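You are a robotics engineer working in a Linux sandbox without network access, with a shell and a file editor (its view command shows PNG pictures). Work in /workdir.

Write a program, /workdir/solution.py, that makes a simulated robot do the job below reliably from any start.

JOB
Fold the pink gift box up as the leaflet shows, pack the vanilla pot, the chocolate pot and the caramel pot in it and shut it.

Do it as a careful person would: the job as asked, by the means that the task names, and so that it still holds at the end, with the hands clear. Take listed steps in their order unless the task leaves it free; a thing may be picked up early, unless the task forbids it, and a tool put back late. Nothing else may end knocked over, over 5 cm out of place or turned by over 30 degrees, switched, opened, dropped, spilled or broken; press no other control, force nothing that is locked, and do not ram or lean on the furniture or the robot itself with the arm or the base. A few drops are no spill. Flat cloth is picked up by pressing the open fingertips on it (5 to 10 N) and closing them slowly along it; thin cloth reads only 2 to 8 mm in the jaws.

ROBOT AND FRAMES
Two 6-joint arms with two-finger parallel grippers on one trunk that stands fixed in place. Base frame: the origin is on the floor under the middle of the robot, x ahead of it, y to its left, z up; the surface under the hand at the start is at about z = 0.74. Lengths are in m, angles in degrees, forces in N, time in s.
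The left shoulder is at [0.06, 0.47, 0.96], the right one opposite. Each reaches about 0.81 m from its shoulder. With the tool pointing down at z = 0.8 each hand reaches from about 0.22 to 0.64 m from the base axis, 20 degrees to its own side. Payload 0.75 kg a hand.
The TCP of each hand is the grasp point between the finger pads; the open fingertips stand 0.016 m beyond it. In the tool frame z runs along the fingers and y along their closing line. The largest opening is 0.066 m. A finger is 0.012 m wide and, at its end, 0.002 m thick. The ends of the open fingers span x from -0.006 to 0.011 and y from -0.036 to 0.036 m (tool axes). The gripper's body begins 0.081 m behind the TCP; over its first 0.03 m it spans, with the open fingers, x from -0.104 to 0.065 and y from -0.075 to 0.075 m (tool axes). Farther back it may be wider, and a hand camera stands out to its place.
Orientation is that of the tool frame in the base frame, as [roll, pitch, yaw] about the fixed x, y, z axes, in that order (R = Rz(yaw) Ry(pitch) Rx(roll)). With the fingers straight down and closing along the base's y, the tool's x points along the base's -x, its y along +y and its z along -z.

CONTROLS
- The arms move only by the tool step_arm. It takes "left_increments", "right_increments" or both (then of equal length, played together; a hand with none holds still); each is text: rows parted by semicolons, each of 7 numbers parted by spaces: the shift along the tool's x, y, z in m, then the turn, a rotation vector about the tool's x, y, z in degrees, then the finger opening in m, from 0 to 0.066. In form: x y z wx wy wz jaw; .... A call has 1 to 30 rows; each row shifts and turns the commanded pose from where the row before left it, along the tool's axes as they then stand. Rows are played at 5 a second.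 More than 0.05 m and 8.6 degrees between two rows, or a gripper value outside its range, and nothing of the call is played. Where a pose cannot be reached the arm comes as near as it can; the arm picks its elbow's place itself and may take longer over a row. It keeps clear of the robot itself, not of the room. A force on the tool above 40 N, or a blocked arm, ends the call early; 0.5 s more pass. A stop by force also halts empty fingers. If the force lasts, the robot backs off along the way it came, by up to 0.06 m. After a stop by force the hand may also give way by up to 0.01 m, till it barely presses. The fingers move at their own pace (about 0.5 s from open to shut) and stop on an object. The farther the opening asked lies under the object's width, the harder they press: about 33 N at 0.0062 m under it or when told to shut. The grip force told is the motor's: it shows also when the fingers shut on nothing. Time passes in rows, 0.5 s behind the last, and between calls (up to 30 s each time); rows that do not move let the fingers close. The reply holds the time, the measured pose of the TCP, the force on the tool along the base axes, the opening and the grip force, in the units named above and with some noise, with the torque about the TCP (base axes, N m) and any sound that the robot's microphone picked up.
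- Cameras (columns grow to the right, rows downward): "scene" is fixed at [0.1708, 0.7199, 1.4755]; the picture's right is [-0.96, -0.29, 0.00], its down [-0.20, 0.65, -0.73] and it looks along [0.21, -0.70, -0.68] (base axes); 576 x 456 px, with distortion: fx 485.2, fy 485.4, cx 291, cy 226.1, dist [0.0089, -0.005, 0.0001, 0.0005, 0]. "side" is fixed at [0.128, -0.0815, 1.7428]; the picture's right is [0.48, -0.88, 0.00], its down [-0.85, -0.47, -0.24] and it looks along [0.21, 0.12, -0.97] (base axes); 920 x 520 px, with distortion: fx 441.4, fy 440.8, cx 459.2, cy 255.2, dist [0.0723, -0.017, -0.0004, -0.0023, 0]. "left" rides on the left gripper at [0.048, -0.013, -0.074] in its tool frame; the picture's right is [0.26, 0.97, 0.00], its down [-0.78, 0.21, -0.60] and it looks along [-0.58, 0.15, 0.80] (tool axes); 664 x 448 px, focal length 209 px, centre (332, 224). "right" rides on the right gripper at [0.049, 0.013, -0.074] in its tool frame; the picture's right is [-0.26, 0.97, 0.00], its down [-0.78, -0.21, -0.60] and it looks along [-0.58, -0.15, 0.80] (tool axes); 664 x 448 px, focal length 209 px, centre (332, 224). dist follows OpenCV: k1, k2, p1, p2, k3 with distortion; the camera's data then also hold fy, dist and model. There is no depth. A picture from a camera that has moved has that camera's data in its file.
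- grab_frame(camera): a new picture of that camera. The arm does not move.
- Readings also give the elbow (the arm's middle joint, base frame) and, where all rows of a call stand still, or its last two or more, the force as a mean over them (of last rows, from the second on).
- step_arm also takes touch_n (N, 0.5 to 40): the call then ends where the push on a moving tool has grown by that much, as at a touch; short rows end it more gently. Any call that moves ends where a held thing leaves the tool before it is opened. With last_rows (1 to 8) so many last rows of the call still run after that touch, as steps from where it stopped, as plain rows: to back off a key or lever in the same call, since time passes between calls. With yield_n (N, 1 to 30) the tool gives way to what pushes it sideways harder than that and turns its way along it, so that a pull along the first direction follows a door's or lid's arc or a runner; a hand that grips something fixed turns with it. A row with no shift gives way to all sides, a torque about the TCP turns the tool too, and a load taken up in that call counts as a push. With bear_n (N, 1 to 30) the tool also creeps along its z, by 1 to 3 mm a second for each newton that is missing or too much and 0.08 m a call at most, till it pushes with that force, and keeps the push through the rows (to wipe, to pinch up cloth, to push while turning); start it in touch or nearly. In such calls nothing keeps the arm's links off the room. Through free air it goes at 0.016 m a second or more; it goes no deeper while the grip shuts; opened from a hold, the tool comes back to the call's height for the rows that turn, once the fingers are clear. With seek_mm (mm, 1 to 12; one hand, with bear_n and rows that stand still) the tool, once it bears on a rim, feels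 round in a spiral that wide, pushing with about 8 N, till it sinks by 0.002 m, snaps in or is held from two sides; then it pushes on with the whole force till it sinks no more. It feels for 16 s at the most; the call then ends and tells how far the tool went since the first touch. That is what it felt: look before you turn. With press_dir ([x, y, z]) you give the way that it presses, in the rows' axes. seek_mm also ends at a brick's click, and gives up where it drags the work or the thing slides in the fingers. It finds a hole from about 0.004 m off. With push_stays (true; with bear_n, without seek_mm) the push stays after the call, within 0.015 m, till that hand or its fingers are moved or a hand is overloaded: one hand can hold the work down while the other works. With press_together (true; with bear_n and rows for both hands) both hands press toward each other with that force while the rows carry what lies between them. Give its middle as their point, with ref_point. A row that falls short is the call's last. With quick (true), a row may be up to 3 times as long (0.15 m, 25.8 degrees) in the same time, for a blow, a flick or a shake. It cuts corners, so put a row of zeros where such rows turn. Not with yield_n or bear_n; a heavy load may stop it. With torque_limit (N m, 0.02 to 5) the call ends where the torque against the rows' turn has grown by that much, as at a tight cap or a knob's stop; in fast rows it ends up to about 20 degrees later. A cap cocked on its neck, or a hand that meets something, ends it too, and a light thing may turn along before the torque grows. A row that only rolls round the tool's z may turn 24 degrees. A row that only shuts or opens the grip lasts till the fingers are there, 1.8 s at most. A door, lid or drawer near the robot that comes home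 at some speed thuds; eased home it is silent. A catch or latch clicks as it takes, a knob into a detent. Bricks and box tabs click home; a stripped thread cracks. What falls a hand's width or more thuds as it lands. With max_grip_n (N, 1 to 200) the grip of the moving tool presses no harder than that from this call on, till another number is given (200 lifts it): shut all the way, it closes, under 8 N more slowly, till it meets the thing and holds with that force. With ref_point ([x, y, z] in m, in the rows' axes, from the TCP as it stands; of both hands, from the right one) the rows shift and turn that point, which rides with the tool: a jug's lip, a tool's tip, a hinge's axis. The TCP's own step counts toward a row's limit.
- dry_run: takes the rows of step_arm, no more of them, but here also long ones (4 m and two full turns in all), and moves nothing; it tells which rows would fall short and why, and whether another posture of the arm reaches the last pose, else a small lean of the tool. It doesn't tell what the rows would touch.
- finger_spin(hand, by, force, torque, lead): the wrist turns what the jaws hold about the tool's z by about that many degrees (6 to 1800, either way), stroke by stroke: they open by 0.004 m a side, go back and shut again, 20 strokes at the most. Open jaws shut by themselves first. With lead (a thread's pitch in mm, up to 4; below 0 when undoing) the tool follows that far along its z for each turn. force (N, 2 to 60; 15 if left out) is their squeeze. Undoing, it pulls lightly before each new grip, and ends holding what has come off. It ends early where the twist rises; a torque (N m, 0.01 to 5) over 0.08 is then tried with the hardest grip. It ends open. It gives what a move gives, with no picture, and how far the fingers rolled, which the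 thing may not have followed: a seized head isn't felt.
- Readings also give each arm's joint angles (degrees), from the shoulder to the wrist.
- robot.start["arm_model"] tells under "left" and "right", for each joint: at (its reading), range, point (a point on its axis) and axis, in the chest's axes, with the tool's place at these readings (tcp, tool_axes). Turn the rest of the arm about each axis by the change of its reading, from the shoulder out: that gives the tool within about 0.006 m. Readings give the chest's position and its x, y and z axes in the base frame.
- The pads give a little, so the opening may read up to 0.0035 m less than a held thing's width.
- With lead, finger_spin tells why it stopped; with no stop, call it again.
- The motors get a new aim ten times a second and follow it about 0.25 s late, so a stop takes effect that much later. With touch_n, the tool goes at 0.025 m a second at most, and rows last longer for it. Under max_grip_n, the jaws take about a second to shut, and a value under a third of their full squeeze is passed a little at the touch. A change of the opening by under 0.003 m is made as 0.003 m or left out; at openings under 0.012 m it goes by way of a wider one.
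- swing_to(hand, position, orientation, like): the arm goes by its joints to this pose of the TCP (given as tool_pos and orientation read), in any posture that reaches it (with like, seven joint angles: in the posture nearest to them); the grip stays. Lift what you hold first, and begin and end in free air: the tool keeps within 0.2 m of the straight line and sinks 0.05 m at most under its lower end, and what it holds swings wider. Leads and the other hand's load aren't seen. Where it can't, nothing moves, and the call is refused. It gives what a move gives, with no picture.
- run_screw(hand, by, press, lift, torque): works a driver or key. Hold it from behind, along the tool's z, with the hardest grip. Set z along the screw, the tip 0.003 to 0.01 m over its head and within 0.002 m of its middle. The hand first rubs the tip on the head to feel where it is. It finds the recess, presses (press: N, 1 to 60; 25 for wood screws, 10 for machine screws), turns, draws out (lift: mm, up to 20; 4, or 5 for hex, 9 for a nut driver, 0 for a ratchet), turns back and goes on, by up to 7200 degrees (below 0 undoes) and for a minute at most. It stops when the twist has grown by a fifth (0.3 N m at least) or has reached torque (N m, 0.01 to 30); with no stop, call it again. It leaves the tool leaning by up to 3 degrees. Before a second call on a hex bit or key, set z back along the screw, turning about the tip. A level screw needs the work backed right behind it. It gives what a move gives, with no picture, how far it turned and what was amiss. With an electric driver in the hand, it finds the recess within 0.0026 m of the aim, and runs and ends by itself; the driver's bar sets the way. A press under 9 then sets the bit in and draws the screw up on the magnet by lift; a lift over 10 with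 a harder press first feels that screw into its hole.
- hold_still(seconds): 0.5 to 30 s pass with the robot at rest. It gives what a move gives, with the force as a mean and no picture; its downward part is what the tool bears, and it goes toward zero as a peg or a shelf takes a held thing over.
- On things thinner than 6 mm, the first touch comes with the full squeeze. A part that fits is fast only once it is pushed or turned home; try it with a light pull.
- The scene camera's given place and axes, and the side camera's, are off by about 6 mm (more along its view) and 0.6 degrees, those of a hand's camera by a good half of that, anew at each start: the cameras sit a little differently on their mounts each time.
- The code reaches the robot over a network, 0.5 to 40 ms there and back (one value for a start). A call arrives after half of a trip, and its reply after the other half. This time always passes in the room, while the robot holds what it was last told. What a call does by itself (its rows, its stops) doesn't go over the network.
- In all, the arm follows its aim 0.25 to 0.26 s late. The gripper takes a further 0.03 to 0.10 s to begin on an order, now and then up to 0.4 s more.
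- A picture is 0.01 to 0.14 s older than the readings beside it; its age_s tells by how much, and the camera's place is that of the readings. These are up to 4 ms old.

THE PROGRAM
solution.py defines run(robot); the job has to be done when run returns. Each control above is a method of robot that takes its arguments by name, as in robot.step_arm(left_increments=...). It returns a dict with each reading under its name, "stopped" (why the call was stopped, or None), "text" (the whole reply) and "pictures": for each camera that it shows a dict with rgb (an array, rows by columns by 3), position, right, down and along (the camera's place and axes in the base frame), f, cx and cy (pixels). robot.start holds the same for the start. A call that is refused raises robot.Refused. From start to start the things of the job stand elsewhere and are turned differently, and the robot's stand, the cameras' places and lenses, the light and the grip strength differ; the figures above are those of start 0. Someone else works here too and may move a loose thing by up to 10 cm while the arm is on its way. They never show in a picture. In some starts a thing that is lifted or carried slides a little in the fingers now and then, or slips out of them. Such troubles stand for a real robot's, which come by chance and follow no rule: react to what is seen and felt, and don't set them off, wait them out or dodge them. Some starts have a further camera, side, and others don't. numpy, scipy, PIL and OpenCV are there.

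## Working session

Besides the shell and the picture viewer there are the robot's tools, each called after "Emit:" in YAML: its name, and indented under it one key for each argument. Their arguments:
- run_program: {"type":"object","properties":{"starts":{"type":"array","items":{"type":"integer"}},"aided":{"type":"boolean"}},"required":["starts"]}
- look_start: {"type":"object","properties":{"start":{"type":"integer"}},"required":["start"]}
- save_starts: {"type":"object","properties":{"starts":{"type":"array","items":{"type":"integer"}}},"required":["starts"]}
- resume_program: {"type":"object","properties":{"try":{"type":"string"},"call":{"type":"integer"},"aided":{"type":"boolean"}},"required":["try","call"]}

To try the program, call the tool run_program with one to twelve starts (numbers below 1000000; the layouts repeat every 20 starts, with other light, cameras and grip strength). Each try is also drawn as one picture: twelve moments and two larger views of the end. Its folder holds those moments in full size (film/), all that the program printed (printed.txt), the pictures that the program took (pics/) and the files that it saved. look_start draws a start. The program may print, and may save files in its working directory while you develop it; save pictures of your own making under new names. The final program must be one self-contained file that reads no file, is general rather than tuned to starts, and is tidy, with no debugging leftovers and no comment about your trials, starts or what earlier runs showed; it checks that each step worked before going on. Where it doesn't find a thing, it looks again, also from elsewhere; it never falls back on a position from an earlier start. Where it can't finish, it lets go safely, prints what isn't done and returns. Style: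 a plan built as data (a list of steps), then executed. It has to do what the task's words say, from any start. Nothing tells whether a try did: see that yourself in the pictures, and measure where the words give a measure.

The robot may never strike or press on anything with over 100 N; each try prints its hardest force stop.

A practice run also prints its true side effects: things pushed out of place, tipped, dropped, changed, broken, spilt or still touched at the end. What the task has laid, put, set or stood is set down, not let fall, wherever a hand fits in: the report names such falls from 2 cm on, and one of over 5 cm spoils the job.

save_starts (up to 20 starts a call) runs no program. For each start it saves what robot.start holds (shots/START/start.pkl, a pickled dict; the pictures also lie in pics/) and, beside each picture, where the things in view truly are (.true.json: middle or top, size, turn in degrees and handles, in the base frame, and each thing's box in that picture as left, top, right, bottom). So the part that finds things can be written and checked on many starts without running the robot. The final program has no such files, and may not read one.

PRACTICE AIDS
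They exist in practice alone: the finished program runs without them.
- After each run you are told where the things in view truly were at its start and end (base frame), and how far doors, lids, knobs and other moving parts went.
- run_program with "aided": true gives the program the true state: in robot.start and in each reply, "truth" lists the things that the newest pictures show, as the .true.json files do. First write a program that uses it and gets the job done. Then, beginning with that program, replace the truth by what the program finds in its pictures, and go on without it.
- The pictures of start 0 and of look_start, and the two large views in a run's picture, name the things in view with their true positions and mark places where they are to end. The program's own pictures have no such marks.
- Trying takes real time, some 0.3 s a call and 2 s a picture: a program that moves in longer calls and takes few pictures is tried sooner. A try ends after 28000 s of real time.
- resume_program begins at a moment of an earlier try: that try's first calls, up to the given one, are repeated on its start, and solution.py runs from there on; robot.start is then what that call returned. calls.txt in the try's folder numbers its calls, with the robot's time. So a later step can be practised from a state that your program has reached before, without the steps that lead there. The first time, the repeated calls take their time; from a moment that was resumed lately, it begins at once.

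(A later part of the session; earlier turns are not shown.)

```bash
cd /workdir; for d in $(ls -d runs/*|tail -2); do echo $d; cat $d/out.txt; done
```

```text
runs/017_start0
look 3 left 126/155 right 219/241 box 310.2,138.6,740.0 -91.2 -182.9,11.9,100.7 184.2,17.9,103.4 | 310,139,741 -91 t0 
6 l -185,15,1 e 1.1,-0.1,-0.6 F -1,-2,8 j0.0/23 | 310,139,741 -91 t0 
6 r 185,15,1 e 0.3,-0.0,-1.0 F 0,1,13 j0.0/26 | 310,139,741 -91 t0 
7 l -202,43,1 e 1.8,-3.2,-0.8 F -2,-11,13 j0.0/23 | 336,156,741 -91 t0 
7 r 168,51,1 e -1.3,-7.3,-1.2 F 11,-9,14 j0.0/26 | 336,156,741 -91 t0 
look 10 left 109/131 right 214/236 box 339.3,156.7,740.0 -90.6 -184.7,15.5,97.7 185.6,20.2,98.2 | 339,157,741 -90 t0 
MARK 10 
look 13 right 106/107 box 338.5,156.9,740.0 -90.5 192.1,15.9,51.5 | 339,157,741 -90 t0 
17 r 192,15,11 e -1.2,0.4,0.9 F 4,-2,-3 j66.0/0 | 339,157,741 -90 t0 
tips zo -2.1 zi -0.4 a0 -1.0 now 0.0 -0.7
21 r 190,15,1 e 2.4,-0.7,-1.3 F 11,-6,11 j58.1/9 | 342,157,741 -91 t0 rt=1
pinched -0.1 -0.7
MISS 0.1435629596099593
22 r 181,15,22 e 9.5,-10.7,115.4 F -3,1,-3 j53.0/0 | 343,162,741 -91 t0 
MISS 0.15803800358083683
23 r 192,15,52 e 6.4,2.4,88.6 F -1,1,-2 j66.0/0 | 343,162,741 -91 t0 
MISS 0.23213795766822107
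look 26 left 96/109 box 343.7,162.5,739.9 -91.4 -187.1,6.4,51.4 | 343,162,741 -91 t0 
tips zo -1.3 zi 0.8 a0 -1.4 now 0.8 -0.9
32 l -190,15,1 e -1.3,-0.2,-0.5 F -1,2,1 j58.0/3 | 345,161,741 -90 t0 li=1 lt=1
pinched 0.9 -0.6
33 l -181,15,22 e -3.5,1.5,-1.5 F -6,-7,14 j55.9/2 | 347,160,741 -90 t0 li=33 lt=12
34 l -192,15,51 e -1.0,0.7,-0.6 F 1,6,-4 j66.0/0 | 350,155,741 -90 t0 li=11
look 38 left 67/75 box 351.0,154.0,739.9 -90.3 -127.9,163.4,51.3 | 350,155,741 -90 t0 li=11
42 l -122,168,11 e 0.3,0.2,-0.5 F -0,-2,-2 j63.1/0 | 350,155,741 -90 t0 li=11
tips zo -1.4 zi 0.7 a0 -1.4 now 0.9 -0.7
46 l -119,168,1 e -1.3,-1.5,-0.8 F -4,-6,14 j54.7/6 | 350,156,741 -90 t0 li=11
pinched 0.7 -0.8
47 l -114,168,16 e 0.0,-1.0,-3.5 F -6,-7,8 j46.2/0 | 350,157,741 -90 t0 lw=7
48 l -122,168,51 e -1.8,0.6,2.8 F 3,9,-2 j66.0/0 | 351,156,741 -90 t0 lw=7
52 l -50,-78,51 e -1.0,-0.4,-1.2 F 4,4,-3 j66.0/0 | 351,156,741 -90 t0 li=11
look 53 left 216/247 box 351.5,157.6,739.9 -90.2 -47.1,-78.6,50.8 | 351,156,741 -90 t0 li=11
57 l -50,-78,11 e -0.7,0.2,-0.8 F 1,-1,0 j66.0/0 | 351,156,741 -90 t0 li=11
tips zo -1.0 zi 0.8 a0 -1.1 now 0.9 -0.5
61 l -50,-76,1 e -0.7,0.8,-0.3 F -2,-3,1 j51.2/0 | 355,156,741 -91 t0 li=11
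pinched 1.0 0.0
62 l -50,-64,20 e 2.9,-4.3,0.1 F -5,-11,16 j50.2/0 | 356,156,741 -91 t0 li=11
63 l -50,-78,52 e -0.0,-0.1,-0.2 F 5,4,-3 j66.0/0 | 360,156,741 -90 t0 li=11
look 64 left 204/236 box 360.7,157.2,739.9 -90.3 -50.0,-87.7,51.2 | 360,156,741 -90 t0 li=11
MARK 64 
runs/017_start6
look 3 left 134/159 right 224/249 box 347.3,164.1,740.2 -108.1 -177.6,17.0,100.3 185.4,11.5,99.0 | 350,163,741 -108 t0 
6 l -185,15,1 e -0.4,-1.3,-2.7 F -2,0,9 j0.0/20 | 350,162,741 -108 t0 
6 r 185,15,1 e 0.9,0.3,-0.9 F 1,-1,10 j0.0/22 | 350,162,741 -108 t0 
7 l -170,-45,1 e -0.6,2.2,-2.1 F -1,6,-3 j0.0/20 | 355,163,741 -97 t0 
7 r 181,71,1 e -3.0,-13.9,-0.9 F 9,-6,11 j0.0/21 | 355,163,741 -97 t0 
look 10 left 116/139 right 246/282 box 354.4,163.0,740.4 -96.6 -176.0,-14.7,97.8 191.5,27.2,102.1 | 356,162,741 -97 t0 
MARK 10 
14 r 192,15,52 e -0.0,-0.7,1.3 F -11,5,-3 j65.6/0 | 356,162,741 -97 t0 
look 15 right 96/96 box 353.5,162.8,740.4 -96.5 192.0,15.0,53.2 | 356,162,741 -97 t0 
19 r 192,15,11 e -2.0,-0.1,2.5 F 7,-4,2 j65.6/0 | 356,162,741 -97 t0 
tips zo -2.2 zi -0.3 a0 -1.2 now -0.2 -1.4
23 r 190,15,1 e 1.7,0.7,-1.6 F 9,-4,6 j57.1/3 | 358,162,741 -97 t0 ri=1 rt=1
pinched -0.3 -1.3
MISS 0.14192180259045112
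24 r 180,15,21 e 25.0,-15.0,89.8 F -10,4,-2 j51.7/0 | 360,169,741 -97 t0 
MISS 0.14909253008945803
25 r 192,15,51 e 7.5,2.0,92.3 F 3,-1,-2 j65.6/0 | 360,169,741 -97 t0 
30 l -192,15,51 e 0.3,1.8,-0.5 F 0,4,-4 j66.0/0 | 360,169,741 -97 t0 
look 31 left 109/112 box 359.2,170.3,740.3 -97.1 -183.8,10.1,51.7 | 360,169,741 -97 t0 
tips zo -3.3 zi 0.1 a0 -2.6 now 0.1 -2.7
38 l -190,15,-0 e -0.4,1.1,-0.1 F -1,-3,-1 j52.7/0 | 360,164,741 -97 t0 
pinched 1.2 -1.4
39 l -179,15,20 e -0.2,1.3,-3.7 F -4,-5,5 j52.4/0 | 363,162,741 -98 t0 
40 l -192,15,52 e -1.9,0.1,1.2 F 2,7,-3 j66.0/0 | 364,161,741 -98 t0 
44 l -122,168,52 e -0.3,0.8,4.1 F 1,4,-4 j66.0/0 | 364,161,741 -98 t0 
look 45 left 64/69 box 362.4,161.7,740.3 -97.1 -129.8,164.9,55.3 | 364,161,741 -98 t0 
49 l -122,168,11 e -1.1,0.1,0.4 F -2,-9,2 j62.9/0 | 364,161,741 -98 t0 
tips zo -4.8 zi -2.2 a0 -1.9 now -1.8 -3.6
53 l -119,168,0 e 0.4,-1.9,-1.0 F -1,-5,2 j47.9/0 | 364,162,741 -98 t0 
pinched 0.3 -1.4
54 l -111,168,15 e -4.5,-1.5,-4.9 F -6,-12,11 j46.6/0 | 364,161,741 -98 t0 
55 l -122,168,52 e -2.3,0.3,0.4 F 3,12,-3 j65.6/0 | 366,160,741 -98 t0 
59 l -50,-78,52 e -1.1,0.4,0.1 F -2,-2,2 j65.6/0 | 366,160,741 -98 t0 
look 60 left 212/246 box 362.6,158.8,740.2 -97.7 -53.1,-78.8,51.7 | 366,160,741 -98 t0 
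tips zo -2.3 zi -0.7 a0 -0.9 now -0.4 -1.3
66 l -50,-76,1 e -0.8,-3.2,-1.3 F -2,-1,-2 j53.7/1 | 366,160,741 -98 t0 
pinched 0.1 -0.9
67 l -50,-65,20 e -1.3,-3.8,-4.3 F -5,-8,8 j51.3/0 | 371,159,741 -98 t0 
68 l -50,-78,51 e -1.5,-1.1,-0.9 F 4,6,-4 j65.6/0 | 373,158,741 -98 t0 
look 69 left 196/226 box 371.1,158.0,740.2 -97.7 -51.0,-86.8,50.5 | 373,158,741 -98 t0 
MARK 69 
```

```bash
cd /workdir; ls; ls dev runs; wc -l dev/*.py; cat dev/c1_model.py
```

```text
dev
pics
runs
shots
solution.py
start0
dev:
__pycache__
an1.py
an2.py
an3.py
an4.py
box0.py
c1_model.py
c2_vision.py
c3_arm.py
cam.py
dbg.py
fing.py
flat.png
kin.py
lib0.py
lib1.py
m_scene.png
mont.py
show.py
sk.py
t.png
t2.png
test1.py

runs:
002_start0
003_start0
004_start0
004_start5
005_start0
006_start0
007_start0
008_start0
009_start0
010_start0
011_start0
012_start0
013_start0
014_start0
015_start0
016_start0
017_start0
017_start6
   25 dev/an1.py
   21 dev/an2.py
   36 dev/an3.py
   26 dev/an4.py
   46 dev/box0.py
  198 dev/c1_model.py
  289 dev/c2_vision.py
  144 dev/c3_arm.py
   24 dev/cam.py
   99 dev/dbg.py
   50 dev/fing.py
   30 dev/kin.py
   31 dev/lib0.py
   72 dev/lib1.py
    9 dev/mont.py
   16 dev/show.py
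   44 dev/sk.py
   16 dev/test1.py
 1176 total
import cv2
import numpy as np
from scipy.spatial.transform import Rotation

MM = 0.001
HANDS = ("left", "right")
TABLE_Z = 0.74
inv = np.linalg.inv


# ---------------------------------------------------------------- geometry

def unit(v):
    v = np.asarray(v, float)
    return v / (np.linalg.norm(v, axis=-1, keepdims=True) + 1e-12)


def turn(rotvec):
    return cv2.Rodrigues(np.asarray(rotvec, float))[0]


def turn_of(matrix):
    return Rotation.from_matrix(matrix[:3, :3]).as_rotvec()


def frame(position=(0, 0, 0), axes=np.eye(3)):
    pose = np.eye(4)
    pose[:3, :3], pose[:3, 3] = axes, position
    return pose


def hinge(point, axis, angle):
    axes = turn(axis * angle)
    return frame(point - axes @ point, axes)


def apply(pose, points):
    return np.asarray(points) @ pose[:3, :3].T + pose[:3, 3]


def twists_of(pose):
    """Six rows (spin, velocity): shifts along the pose's axes, then turns about them."""
    axes = pose[:3, :3].T
    return np.block([[np.zeros((3, 3)), axes], [axes, np.cross(pose[:3, 3], axes)]])


def nudge(six):
    return frame(six[:3], turn(six[3:]))


def corners(x, y, z):
    return np.array([(a, b, c) for a in x for b in y for c in z], float)


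# ---------------------------------------------------------------- the box
# Box frame: u to the right, v to the back, w up, from the table under the floor's middle.

CARD = 1.5 * MM


class Panel:
    def __init__(self, name, parent, outline, mirror=(1, 1)):
        """The outline (mm, on the flat blank) begins with the crease to the parent."""
        self.name, self.parent = name, parent
        flat = np.array(outline, float) * mirror * MM
        self.outline = np.c_[flat, np.full(len(flat), CARD / 2)]
        self.middle = self.outline.mean(0)
        along = unit(np.roll(self.outline, -1, 0) - self.outline)
        outward = np.cross(along, (0, 0, 1))
        self.outward = outward * np.sign(((self.outline - self.middle) * outward).sum(1))[:, None]
        self.pivot, self.axis = self.outline[0], np.cross(-self.outward[0], (0, 0, 1))


def make_panels():
    wall = [(-103.5, 51), (103.5, 51), (103.5, 106.8), (-103.5, 106.8)]
    ear = [(103.5, 53.8), (103.5, 105), (126, 104.7), (151, 90.3), (151, 56.5), (148.5, 54)]
    wing = [(97.5, 202), (97.5, 108), (110, 112), (124, 121.5), (136.5, 136), (146.8, 153), (146.8, 185)]
    tuck = [(94.2, 206), (94.2, 238), (91.5, 247), (85, 254), (76, 257)]
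    panels = [
        Panel("floor", None, [(-105.8, -51), (105.8, -51), (105.8, 51), (-105.8, 51)]),
        Panel("front", "floor", wall, (1, -1)),
        Panel("back", "floor", wall),
        Panel("lid", "back", [(-97.5, 106.8), (97.5, 106.8), (97.5, 206), (-97.5, 206)]),
        Panel("tuck", "lid", [(-94.2, 206)] + tuck + [(-u, v) for u, v in tuck[:0:-1]]),
    ]
    for side, s in zip(HANDS, (-1, 1)):
        panels += [
            Panel(side + " front ear", "front", ear, (s, -1)),
            Panel(side + " back ear", "back", ear, (s, 1)),
            Panel(side + " outer", "floor", [(105.8, -51.5), (105.8, 51.5), (161.7, 51.5), (161.7, -51.5)], (s, 1)),
            Panel(side + " top", side + " outer", [(161.7, -49), (161.7, 49), (166.7, 49), (166.7, -49)], (s, 1)),
            Panel(side + " inner", side + " top", [(166.7, -49), (166.7, 49), (221, 46), (221, -46)], (s, 1)),
            Panel(side + " wing", "lid", wing, (s, 1)),
        ]
    return panels


PANELS = make_panels()
INDEX = {p.name: i for i, p in enumerate(PANELS)}


def make_carries():
    """carries[i, j]: folding panel i takes panel j along."""
    carries = np.eye(len(PANELS), dtype=bool)
    for j, panel in enumerate(PANELS[1:], 1):
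        carries[:, j] |= carries[:, INDEX[panel.parent]]
    return carries


CARRIES = make_carries()


def panel_poses(base, angles):
    poses = [base]
    for panel, angle in zip(PANELS[1:], angles):
        poses.append(poses[INDEX[panel.parent]] @ hinge(panel.pivot, panel.axis, angle))
    return np.array(poses)


def make_rims(spacing=4 * MM):
    """Points along all panel borders: place, outward way, panel, and the panel joined there (or -1)."""
    rims = []
    for i, panel in enumerate(PANELS):
        for k, (a, b) in enumerate(zip(panel.outline, np.roll(panel.outline, -1, 0))):
            count = int(np.linalg.norm(b - a) / spacing)
            for share in (np.arange(count) + 0.5) / max(count, 1):
                point = a + share * (b - a)
                probe = point + panel.outward[k] * 0.5 * MM
                joined = [j for j, other in enumerate(PANELS)
                          if j != i and (((probe - other.outline) * other.outward).sum(1) < 0).all()]
                thumb_notch = panel.name == "front" and k == 2 and abs(point[0]) < 11 * MM
                tab = panel.name.endswith("inner") and k == 2 and abs(point[1]) < 10 * MM
                if not (thumb_notch or tab):
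                    rims.append((point, panel.outward[k], i, joined[0] if joined else -1))
    return [np.array(column) for column in zip(*rims)]


RIM_POINT, RIM_OUT, RIM_PANEL, RIM_JOINED = make_rims()


def ray_hits(poses, eye, points):
    """For each panel and point: where the ray from the eye meets the panel (1 at the point), else inf."""
    hits = np.full((len(PANELS), len(points)), np.inf)
    for i, (panel, pose) in enumerate(zip(PANELS, poses)):
        back = inv(pose)
        start = apply(back, eye)
        way = apply(back, points) - start
        reach = (CARD / 2 - start[2]) / (way[:, 2] + 1e-12)
        met = start + reach[:, None] * way
        inside = (met @ panel.outward.T <= (panel.outline * panel.outward).sum(1)).all(1) & (reach > 0)
        hits[i, inside] = reach[inside]
    return hits


# ---------------------------------------------------------------- the robot

TIP = frame(np.array([3.3, 0, 17.5]) * MM)
FINGER = np.array([(8.3, 0, 17.5), (-1.6, 0, 17.5), (8.3, 2.5, 17.5), (-1.6, 2.5, 17.5), (20, 26.5, -38),
                   (-22, 26.5, -38), (-27, 7, -50), (-27, 27, -50), (25, 7.5, -54), (25, 27, -54)]) * MM
CARRIAGE = corners((-20, 20), (7.5, 28), (-54, -71)) * MM
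BODY = [corners((-30, 28), (-75, 75), (-81, -105)) * MM, corners((-104, -55), (-22, 22), (-85, -140)) * MM,
        corners((-60, 30), (-28, 28), (-100, -190)) * MM, corners((30, 65), (-26, 26), (-66, -98)) * MM]
FINGER_EDGES = np.array([[(-2.8, 0.5, 14.2), (-23.8, 6.4, -42.4)], [(6.3, 0.2, 17.5), (0.4, 0.2, 17.5)],
                         [(8.4, 4.2, 15.0), (14.5, 16.8, -14.9)]]) * MM


class Chain:
    """The six moving joints of one arm."""
    JOINTS = [0, 1, 3, 4, 5, 6]

    def __init__(self, model, chest):
        self.rest = np.radians(model["at"])[self.JOINTS]
        self.limits = np.radians(model["range"])[self.JOINTS]
        self.points = apply(chest, np.array(model["point"])[self.JOINTS])
        self.axes = unit(np.array(model["axis"])[self.JOINTS]) @ chest[:3, :3].T
        self.tool = chest @ frame(model["tcp"], Rotation.from_matrix(np.transpose(model["tool_axes"])).as_matrix())

    def forward(self, joints):
        """Tool pose, and a point and the axis of each joint."""
        pose, points, axes = np.eye(4), [], []
        for point, axis, angle in zip(self.points, self.axes, joints - self.rest):
            points.append(apply(pose, point))
            axes.append(pose[:3, :3] @ axis)
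            pose = pose @ hinge(point, axis, angle)
        return pose @ self.tool, np.array(points), np.array(axes)

    def solve(self, goal, joints):
        """Joint angles near the given ones for a tool pose, and by how much they miss it (m)."""
        joints = np.array(joints, float)
        for _ in range(50):
            pose, points, axes = self.forward(joints)
            miss = np.r_[goal[:3, 3] - pose[:3, 3], 0.2 * turn_of(goal[:3, :3] @ pose[:3, :3].T)]
            if np.linalg.norm(miss) < 2e-5:
                break
            jacobian = np.vstack([np.cross(axes, pose[:3, 3] - points).T, 0.2 * axes.T])
            step = jacobian.T @ np.linalg.solve(jacobian @ jacobian.T + 2e-5 * np.eye(6), miss)
            joints = np.clip(joints + step * min(1, 0.25 / np.abs(step).max()), *self.limits.T)
        return joints, np.linalg.norm(miss)
```

```bash
cd /workdir; cat dev/c2_vision.py
```

```text
from c1_model import *


# ---------------------------------------------------------------- seeing

class Picture:
    """One camera picture, with the arms' state at that moment."""

    def __init__(self, camera, data, joints, jaws):
        self.camera, self.rgb, self.joints, self.jaws = camera, data["rgb"], joints, jaws
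        axes = Rotation.from_matrix(np.c_[data["right"], data["down"], data["along"]]).as_matrix()
        self.told = frame(data["position"], axes)
        self.focal = np.array([data["f"], data.get("fy", data["f"])])
        self.centre = np.array([data["cx"], data["cy"]]) - 0.5
        self.lens = data.get("dist", np.zeros(5))
        self.size = np.array(self.rgb.shape[1::-1])
        red, green, blue = cv2.split(np.log(cv2.GaussianBlur(self.rgb.astype(np.float32), (0, 0), 0.7) + 8))
        self.light = (red + green + blue) / 3
        self.hue = cv2.merge([red - green, blue - green])
        self.pink = self.pinkness()

    def pinkness(self):
        """0 to 1 for each pixel, scaled to the card's colour in this picture."""
        magenta, blue = self.hue.sum(2), self.hue[..., 1]
        sure = (magenta > 0.25) & (blue > 0.03) & (self.hue[..., 0] > 0.1) & (self.light > 4.2)
        level = np.median(magenta[sure]) if sure.sum() > 200 else 0.45
        return np.clip((magenta + 0.1) / (0.85 * level + 0.1), 0, 1).astype(np.float32)

    def project(self, pose, points):
        local = apply(inv(pose), points)
        depth = local[..., 2]
        x, y = np.moveaxis(np.clip(local[..., :2] / np.maximum(depth, 1e-3)[..., None], -30, 30), -1, 0)
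        k1, k2, p1, p2, _ = self.lens
        r2 = np.minimum(x * x + y * y, 2.5)
        gain = 1 + k1 * r2 + k2 * r2 * r2
        bent = np.stack([x * gain + 2 * p1 * x * y + p2 * (r2 + 2 * x * x),
                         y * gain + 2 * p2 * x * y + p1 * (r2 + 2 * y * y)], -1)
        return bent * self.focal + self.centre, depth

    def ray(self, pose, pixels):
        matrix = np.array([[self.focal[0], 0, self.centre[0]], [0, self.focal[1], self.centre[1]], [0, 0, 1]])
        flat = cv2.undistortPoints(np.array(pixels, float).reshape(-1, 1, 2), matrix, np.array(self.lens, float))
        return np.c_[flat[:, 0], np.ones(len(flat))] @ pose[:3, :3].T

    def fill(self, mask, pose, points, value=1):
        """Paint the convex hull of the points, cut off in front of the lens."""
        depth = apply(inv(pose), points)[:, 2] - 0.008
        ahead, behind = depth > 0, depth <= 0
        if ahead.any():
            share = depth[ahead][:, None] / (depth[ahead][:, None] - depth[behind])
            cuts = points[ahead][:, None] + share[..., None] * (points[behind] - points[ahead][:, None])
            pixels = self.project(pose, np.vstack([points[ahead], cuts.reshape(-1, 3)]))[0]
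            cv2.fillConvexPoly(mask, cv2.convexHull(np.round(pixels).astype(np.int32)), value)


def sample(image, pixels, outside=0.0):
    pixels = np.asarray(pixels, np.float32)
    shape = pixels.shape[:-1]
    pixels = pixels.reshape(shape[0], -1, 2)
    values = cv2.remap(image, pixels, None, cv2.INTER_LINEAR, borderMode=cv2.BORDER_CONSTANT, borderValue=outside)
    return values.reshape(shape + image.shape[2:])


def strongest(score, offsets, window):
    """Sub-pixel place and height of the best peak in each row, near ones preferred."""
    rows = np.arange(len(score))[:, None]
    near = np.exp(-0.5 * (offsets / (0.7 * window[:, None])) ** 2) * (np.abs(offsets) <= window[:, None])
    best = (score * near).argmax(1)[:, None]
    around = np.clip(best + np.arange(-3, 4), 0, len(offsets) - 1)
    peak = score[rows, around].max(1)
    weight = np.maximum(score[rows, around] - 0.5 * peak[:, None], 0) + 1e-9
    return (weight * offsets[around]).sum(1) / weight.sum(1), peak


class Tracker:
    """One Gaussian estimate of the box's place and folds, the joints' offsets and the cameras' mounts."""
    BOX, FOLDS = np.arange(6), np.arange(6, 22)
    OFFSETS = {"left": np.arange(22, 28), "right": np.arange(28, 34)}
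    PLAY = {"left": np.arange(34, 40), "right": np.arange(40, 46)}
    MOUNT = {name: np.arange(46, 52) + 6 * i for i, name in enumerate(("left", "right", "scene", "side"))}
    PLAY_SPREAD = np.r_[[0.6 * MM] * 3, np.radians([0.15] * 3)]

    def __init__(self, chains):
        self.chains, self.pots = chains, []
        self.x, spread = np.zeros(70), np.full(70, 1e-4)
        self.x[2], spread[2] = TABLE_Z, 1 * MM
        for hand in HANDS:
            spread[self.OFFSETS[hand]] = np.radians([0.9, 0.6, 0.9, 1.8, 2.0, 2.0])
            spread[self.PLAY[hand]] = self.PLAY_SPREAD
            spread[self.MOUNT[hand]] = np.r_[[3.5 * MM] * 3, np.radians([0.25] * 3)]
        for name in ("scene", "side"):
            spread[self.MOUNT[name]] = np.r_[5 * MM, 5 * MM, 12 * MM, np.radians([0.5] * 3)]
        self.cov = np.diag(spread ** 2)

    # ---- what is believed

    def box(self):
        return frame(self.x[:3], turn((0, 0, self.x[5])) @ turn((self.x[3], self.x[4], 0)))

    def desk(self):
        """The box's frame as it would lie flat on the table."""
        return frame(self.x[:3], turn((0, 0, self.x[5])))

    def poses(self):
        return panel_poses(self.box(), self.x[self.FOLDS])

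    def angle(self, name):
        return np.degrees(self.x[5 + INDEX[name]])

    def doubt(self, name):
        return np.degrees(np.sqrt(self.cov[5 + INDEX[name], 5 + INDEX[name]]))

    def tool(self, hand, joints):
        return self.chains[hand].forward(joints + self.x[self.OFFSETS[hand]])[0] @ nudge(self.x[self.PLAY[hand]])

    def eye(self, picture):
        name = picture.camera
        if name not in HANDS:
            return picture.told @ nudge(self.x[self.MOUNT[name]])
        mount = inv(self.chains[name].forward(picture.joints[name])[0]) @ picture.told
        return self.tool(name, picture.joints[name]) @ mount @ nudge(self.x[self.MOUNT[name]])

    # ---- changing the belief by hand

    def reset(self, indices, spread, values=None):
        self.cov[indices, :] = self.cov[:, indices] = 0
        self.cov[indices, indices] = np.square(spread)
        if values is not None:
            self.x[indices] = values

    def expect(self, name, angle, spread):
        self.reset(5 + INDEX[name], np.radians(spread), np.radians(angle))

    def loosen(self, shift_mm, turn_deg):
        self.cov[[0, 1, 5], [0, 1, 5]] += np.square([shift_mm * MM, shift_mm * MM, np.radians(turn_deg)])

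    # ---- measuring

    def clear_view(self, picture):
        """1 where neither an arm nor a pot can be in the picture."""
        eye, mask = self.eye(picture), np.zeros(picture.size[::-1], np.uint8)
        for hand in HANDS:
            tool, jaw = self.tool(hand, picture.joints[hand]), (0, picture.jaws[hand] / 2, 0)
            parts = [(part + jaw) * (1, s, 1) for part in (FINGER, CARRIAGE) for s in (-1, 1)]
            for part in parts + (BODY[:1] if hand == picture.camera else BODY):
                picture.fill(mask, eye, apply(tool, part))
            if hand != picture.camera:
                points = self.chains[hand].forward(picture.joints[hand] + self.x[self.OFFSETS[hand]])[1]
                cube = corners(*[(-0.033, 0.033)] * 3)
                for a, b in ((1, 2), (2, 4), (4, 5)):
                    picture.fill(mask, eye, np.vstack([points[a] + cube, points[b] + cube]))
        for pot in self.pots:
            picture.fill(mask, eye, pot)
        return (1 - cv2.dilate(mask, np.ones((7, 7), np.uint8))).astype(np.float32)

    def rims_in_view(self, picture, only=None):
        """The visible border points: place, pixel, way across the edge, panel, and whether card lies behind."""
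        eye, poses = self.eye(picture), self.poses()
        keep = np.ones(len(RIM_PANEL), bool) if only is None else only[RIM_PANEL]
        panel, joined, pose = RIM_PANEL[keep], RIM_JOINED[keep], poses[RIM_PANEL[keep]]
        point = np.einsum("nij,nj->ni", pose[:, :3, :3], RIM_POINT[keep]) + pose[:, :3, 3]
        out, normal = np.einsum("nij,nj->ni", pose[:, :3, :3], RIM_OUT[keep]), pose[:, :3, 2]
        sight = unit(eye[:3, 3] - point)
        facing = (sight * normal).sum(1)
        other = poses[joined][:, :3, 2]
        flat = (joined >= 0) & ((normal * other).sum(1) > np.cos(np.radians(25)))
        hollow = (joined >= 0) & (facing > 0) & ((sight * other).sum(1) > 0)
        hits = ray_hits(poses, eye[:3, 3], point - out * MM)
        hits[panel, np.arange(len(panel))] = np.inf
        point = point + np.sign(facing)[:, None] * normal * CARD / 2
        pixel, depth = picture.project(eye, point)
        along = unit(picture.project(eye, point + np.cross(out, normal) * MM)[0] - pixel)
        across = np.c_[along[:, 1], -along[:, 0]]
        across *= np.sign(((picture.project(eye, point + out * MM)[0] - pixel) * across).sum(1))[:, None]
        seen = (~flat & ~hollow & (hits.min(0) > 1) & (np.abs(facing) > 0.05) & (depth > 0.02)
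                & (np.abs(pixel - picture.size / 2) < picture.size / 2 - 3).all(1))
        point, pixel, across, panel, depth = (a[seen] for a in (point, pixel, across, panel, depth))
        if not seen.any():
            return point, pixel, across, panel, np.zeros(0, bool)
        beyond = eye[:3, 3] + picture.ray(eye, pixel + 3 * across) * depth[:, None]
        return point, pixel, across, panel, np.isfinite(ray_hits(poses, eye[:3, 3], beyond).min(0))

    @staticmethod
    def edge_scores(picture, clear, pixel, across, on_card, offsets):
        """How much each place along each search line looks like a border of the card."""
        step = offsets[1] - offsets[0]
        gap = int(round(2.5 / step))
        wide = offsets[0] + step * (np.arange(len(offsets) + gap) - gap / 2)
        line = pixel[:, None] + wide[None, :, None] * across[:, None]
        side = np.c_[across[:, 1], -across[:, 0]][:, None] * 1.5
        pink, light = (sum(sample(image, line + k * side) for k in (-1, 0, 1)) / 3
                       for image in (picture.pink, picture.light))
        free = sample(clear, line) > 0.99
        usable = free[:, gap:] & free[:, :-gap]
        colour = np.maximum(pink[:, :-gap] - pink[:, gap:], 0)
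        shade = np.abs(light[:, :-gap] - light[:, gap:]) * (pink[:, :-gap] > 0.55)
        return np.where(on_card[:, None], np.tanh(shade * 5), colour) * usable, usable

    @staticmethod
    def leverage(picture, eye, point, across):
        """Rows that turn a twist of the point into its shift in pixels across the edge."""
        pixel = picture.project(eye, point)[0]
        slope = np.stack([((picture.project(eye, point + d * 1e-5)[0] - pixel) * across).sum(1) / 1e-5
                          for d in np.eye(3)], 1)
        return np.c_[np.cross(point, slope), slope]

    def box_rows(self, picture, point, across, panel):
        name, eye, poses = picture.camera, self.eye(picture), self.poses()
        lever = self.leverage(picture, eye, point, across)
        rows = np.zeros((len(point), len(self.x)))
        rows[:, :3] = lever[:, 3:]
        rows[:, 3:6] = lever @ twists_of(self.desk())[3:].T
        for i, fold in enumerate(PANELS[1:], 1):
            axis = poses[i][:3, :3] @ fold.axis
            rows[:, 5 + i] = lever @ np.r_[axis, np.cross(apply(poses[i], fold.pivot), axis)] * CARRIES[i, panel]
        rows[:, self.MOUNT[name]] = -lever @ twists_of(eye).T
        if name in HANDS:
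            tool, points, axes = self.chains[name].forward(picture.joints[name] + self.x[self.OFFSETS[name]])
            rows[:, self.OFFSETS[name]] = -lever @ np.c_[axes, np.cross(points, axes)].T
            rows[:, self.PLAY[name]] = -lever @ twists_of(tool).T
        return rows

    def window(self, rows, cov, widest):
        return np.clip(2.5 * np.sqrt(((rows @ cov) * rows).sum(1)), 3, widest)

    def measure_box(self, picture, cov, widest):
        point, pixel, across, panel, on_card = self.rims_in_view(picture)
        if not len(point):
            return np.zeros((0, len(self.x))), np.zeros(0), np.zeros(0), np.zeros(0)
        rows = self.box_rows(picture, point, across, panel)
        window = self.window(rows, cov, widest)
        offsets = np.arange(-np.ceil(window.max()), np.ceil(window.max()) + 0.1, 0.5)
        score, usable = self.edge_scores(picture, picture.clear, pixel, across, on_card, offsets)
        shift, peak = strongest(score, offsets, window)
        open_view = usable[:, len(offsets) // 2]
        weight = (peak > 0.25) * np.where(on_card, 0.5, 1.0) * np.minimum(peak * 2, 1)
        picture.found = (panel[open_view], ((weight > 0) & (np.abs(shift) < 2))[open_view], pixel[open_view])
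        return rows, shift, weight, window

    def measure_fingers(self, picture, cov, widest):
        """The fingers' own edges tell how the hand's camera sits on its mount."""
        hand = picture.camera
        eye, tool = self.eye(picture), self.tool(hand, picture.joints[hand])
        share = np.linspace(0, 1, 10)[:, None]
        jaw = np.array([0, picture.jaws[hand] / 2, 0])
        parts = [(((a + share * (b - a)) + jaw) * (1, s, 1), np.tile((b - a) * (1, s, 1), (10, 1)),
                  np.tile((jaw + (2 * MM, 4 * MM, -8 * MM)) * (1, s, 1), (10, 1)))
                 for a, b in FINGER_EDGES for s in (-1, 1)]
        point, along, core = (np.vstack(column) for column in zip(*parts))
        pixel = picture.project(eye, apply(tool, point))[0]
        along = unit(picture.project(eye, apply(tool, point + along * 0.01))[0] - pixel)
        across = np.c_[along[:, 1], -along[:, 0]]
        across *= np.sign(((pixel - picture.project(eye, apply(tool, core))[0]) * across).sum(1))[:, None]
        rows = np.zeros((len(point), len(self.x)))
        rows[:, self.MOUNT[hand]] = -self.leverage(picture, eye, apply(tool, point), across) @ twists_of(eye).T
        window = self.window(rows, cov, widest)
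        offsets = np.arange(-np.ceil(window.max()), np.ceil(window.max()) + 0.1, 0.5)
        red = cv2.GaussianBlur(picture.rgb[..., 0].astype(np.float32), (0, 0), 0.6)
        inner, outer = (sample(red, pixel[:, None] + (offsets + d)[None, :, None] * across[:, None]) for d in (-1, 1))
        shift, peak = strongest(np.maximum(outer - inner, 0), offsets, window)
        return rows, shift, (peak > 25) * 2.0, window

    def fit(self, pictures, measure, widths):
        """Iterated, outlier-proof update of the belief from the edges that measure finds."""
        prior, cov = self.x.copy(), self.cov.copy()
        scale = np.sqrt(np.diag(cov))
        known = inv(cov / np.outer(scale, scale))
        for widest in widths:
            rows, shift, weight, window = (np.concatenate(c) for c in zip(*(measure(p, cov, widest) for p in pictures)))
            rows, change = rows * scale, np.zeros(len(scale))
            for tightness in (1.0, 0.7, 0.45, 0.3, 0.3, 0.3):
                slack = np.maximum(window * tightness, 0.8)
                trust = weight / (1 + ((shift - rows @ change) / slack) ** 2) ** 2 / (4 * slack ** 2)
                total = known + rows.T @ (rows * trust[:, None])
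                change = np.linalg.solve(total, rows.T @ (trust * shift) - known @ ((self.x - prior) / scale))
            self.x = self.x + change * scale
        self.cov = inv(total) * np.outer(scale, scale)
        self.cov = (self.cov + self.cov.T) / 2

    def seat_camera(self, picture):
        self.fit([picture], self.measure_fingers, (20, 10, 5, 3, 3))

    def update(self, pictures, widest=30):
        for picture in pictures:
            if picture.camera in HANDS:
                self.reset(self.PLAY[picture.camera], self.PLAY_SPREAD, 0)
            picture.clear = self.clear_view(picture)
        widths = [w for w in (45, 45, 30, 30, 20, 20, 12, 12, 7, 5, 3, 3, 3) if w <= widest]
        self.fit(pictures, self.measure_box, widths)
```

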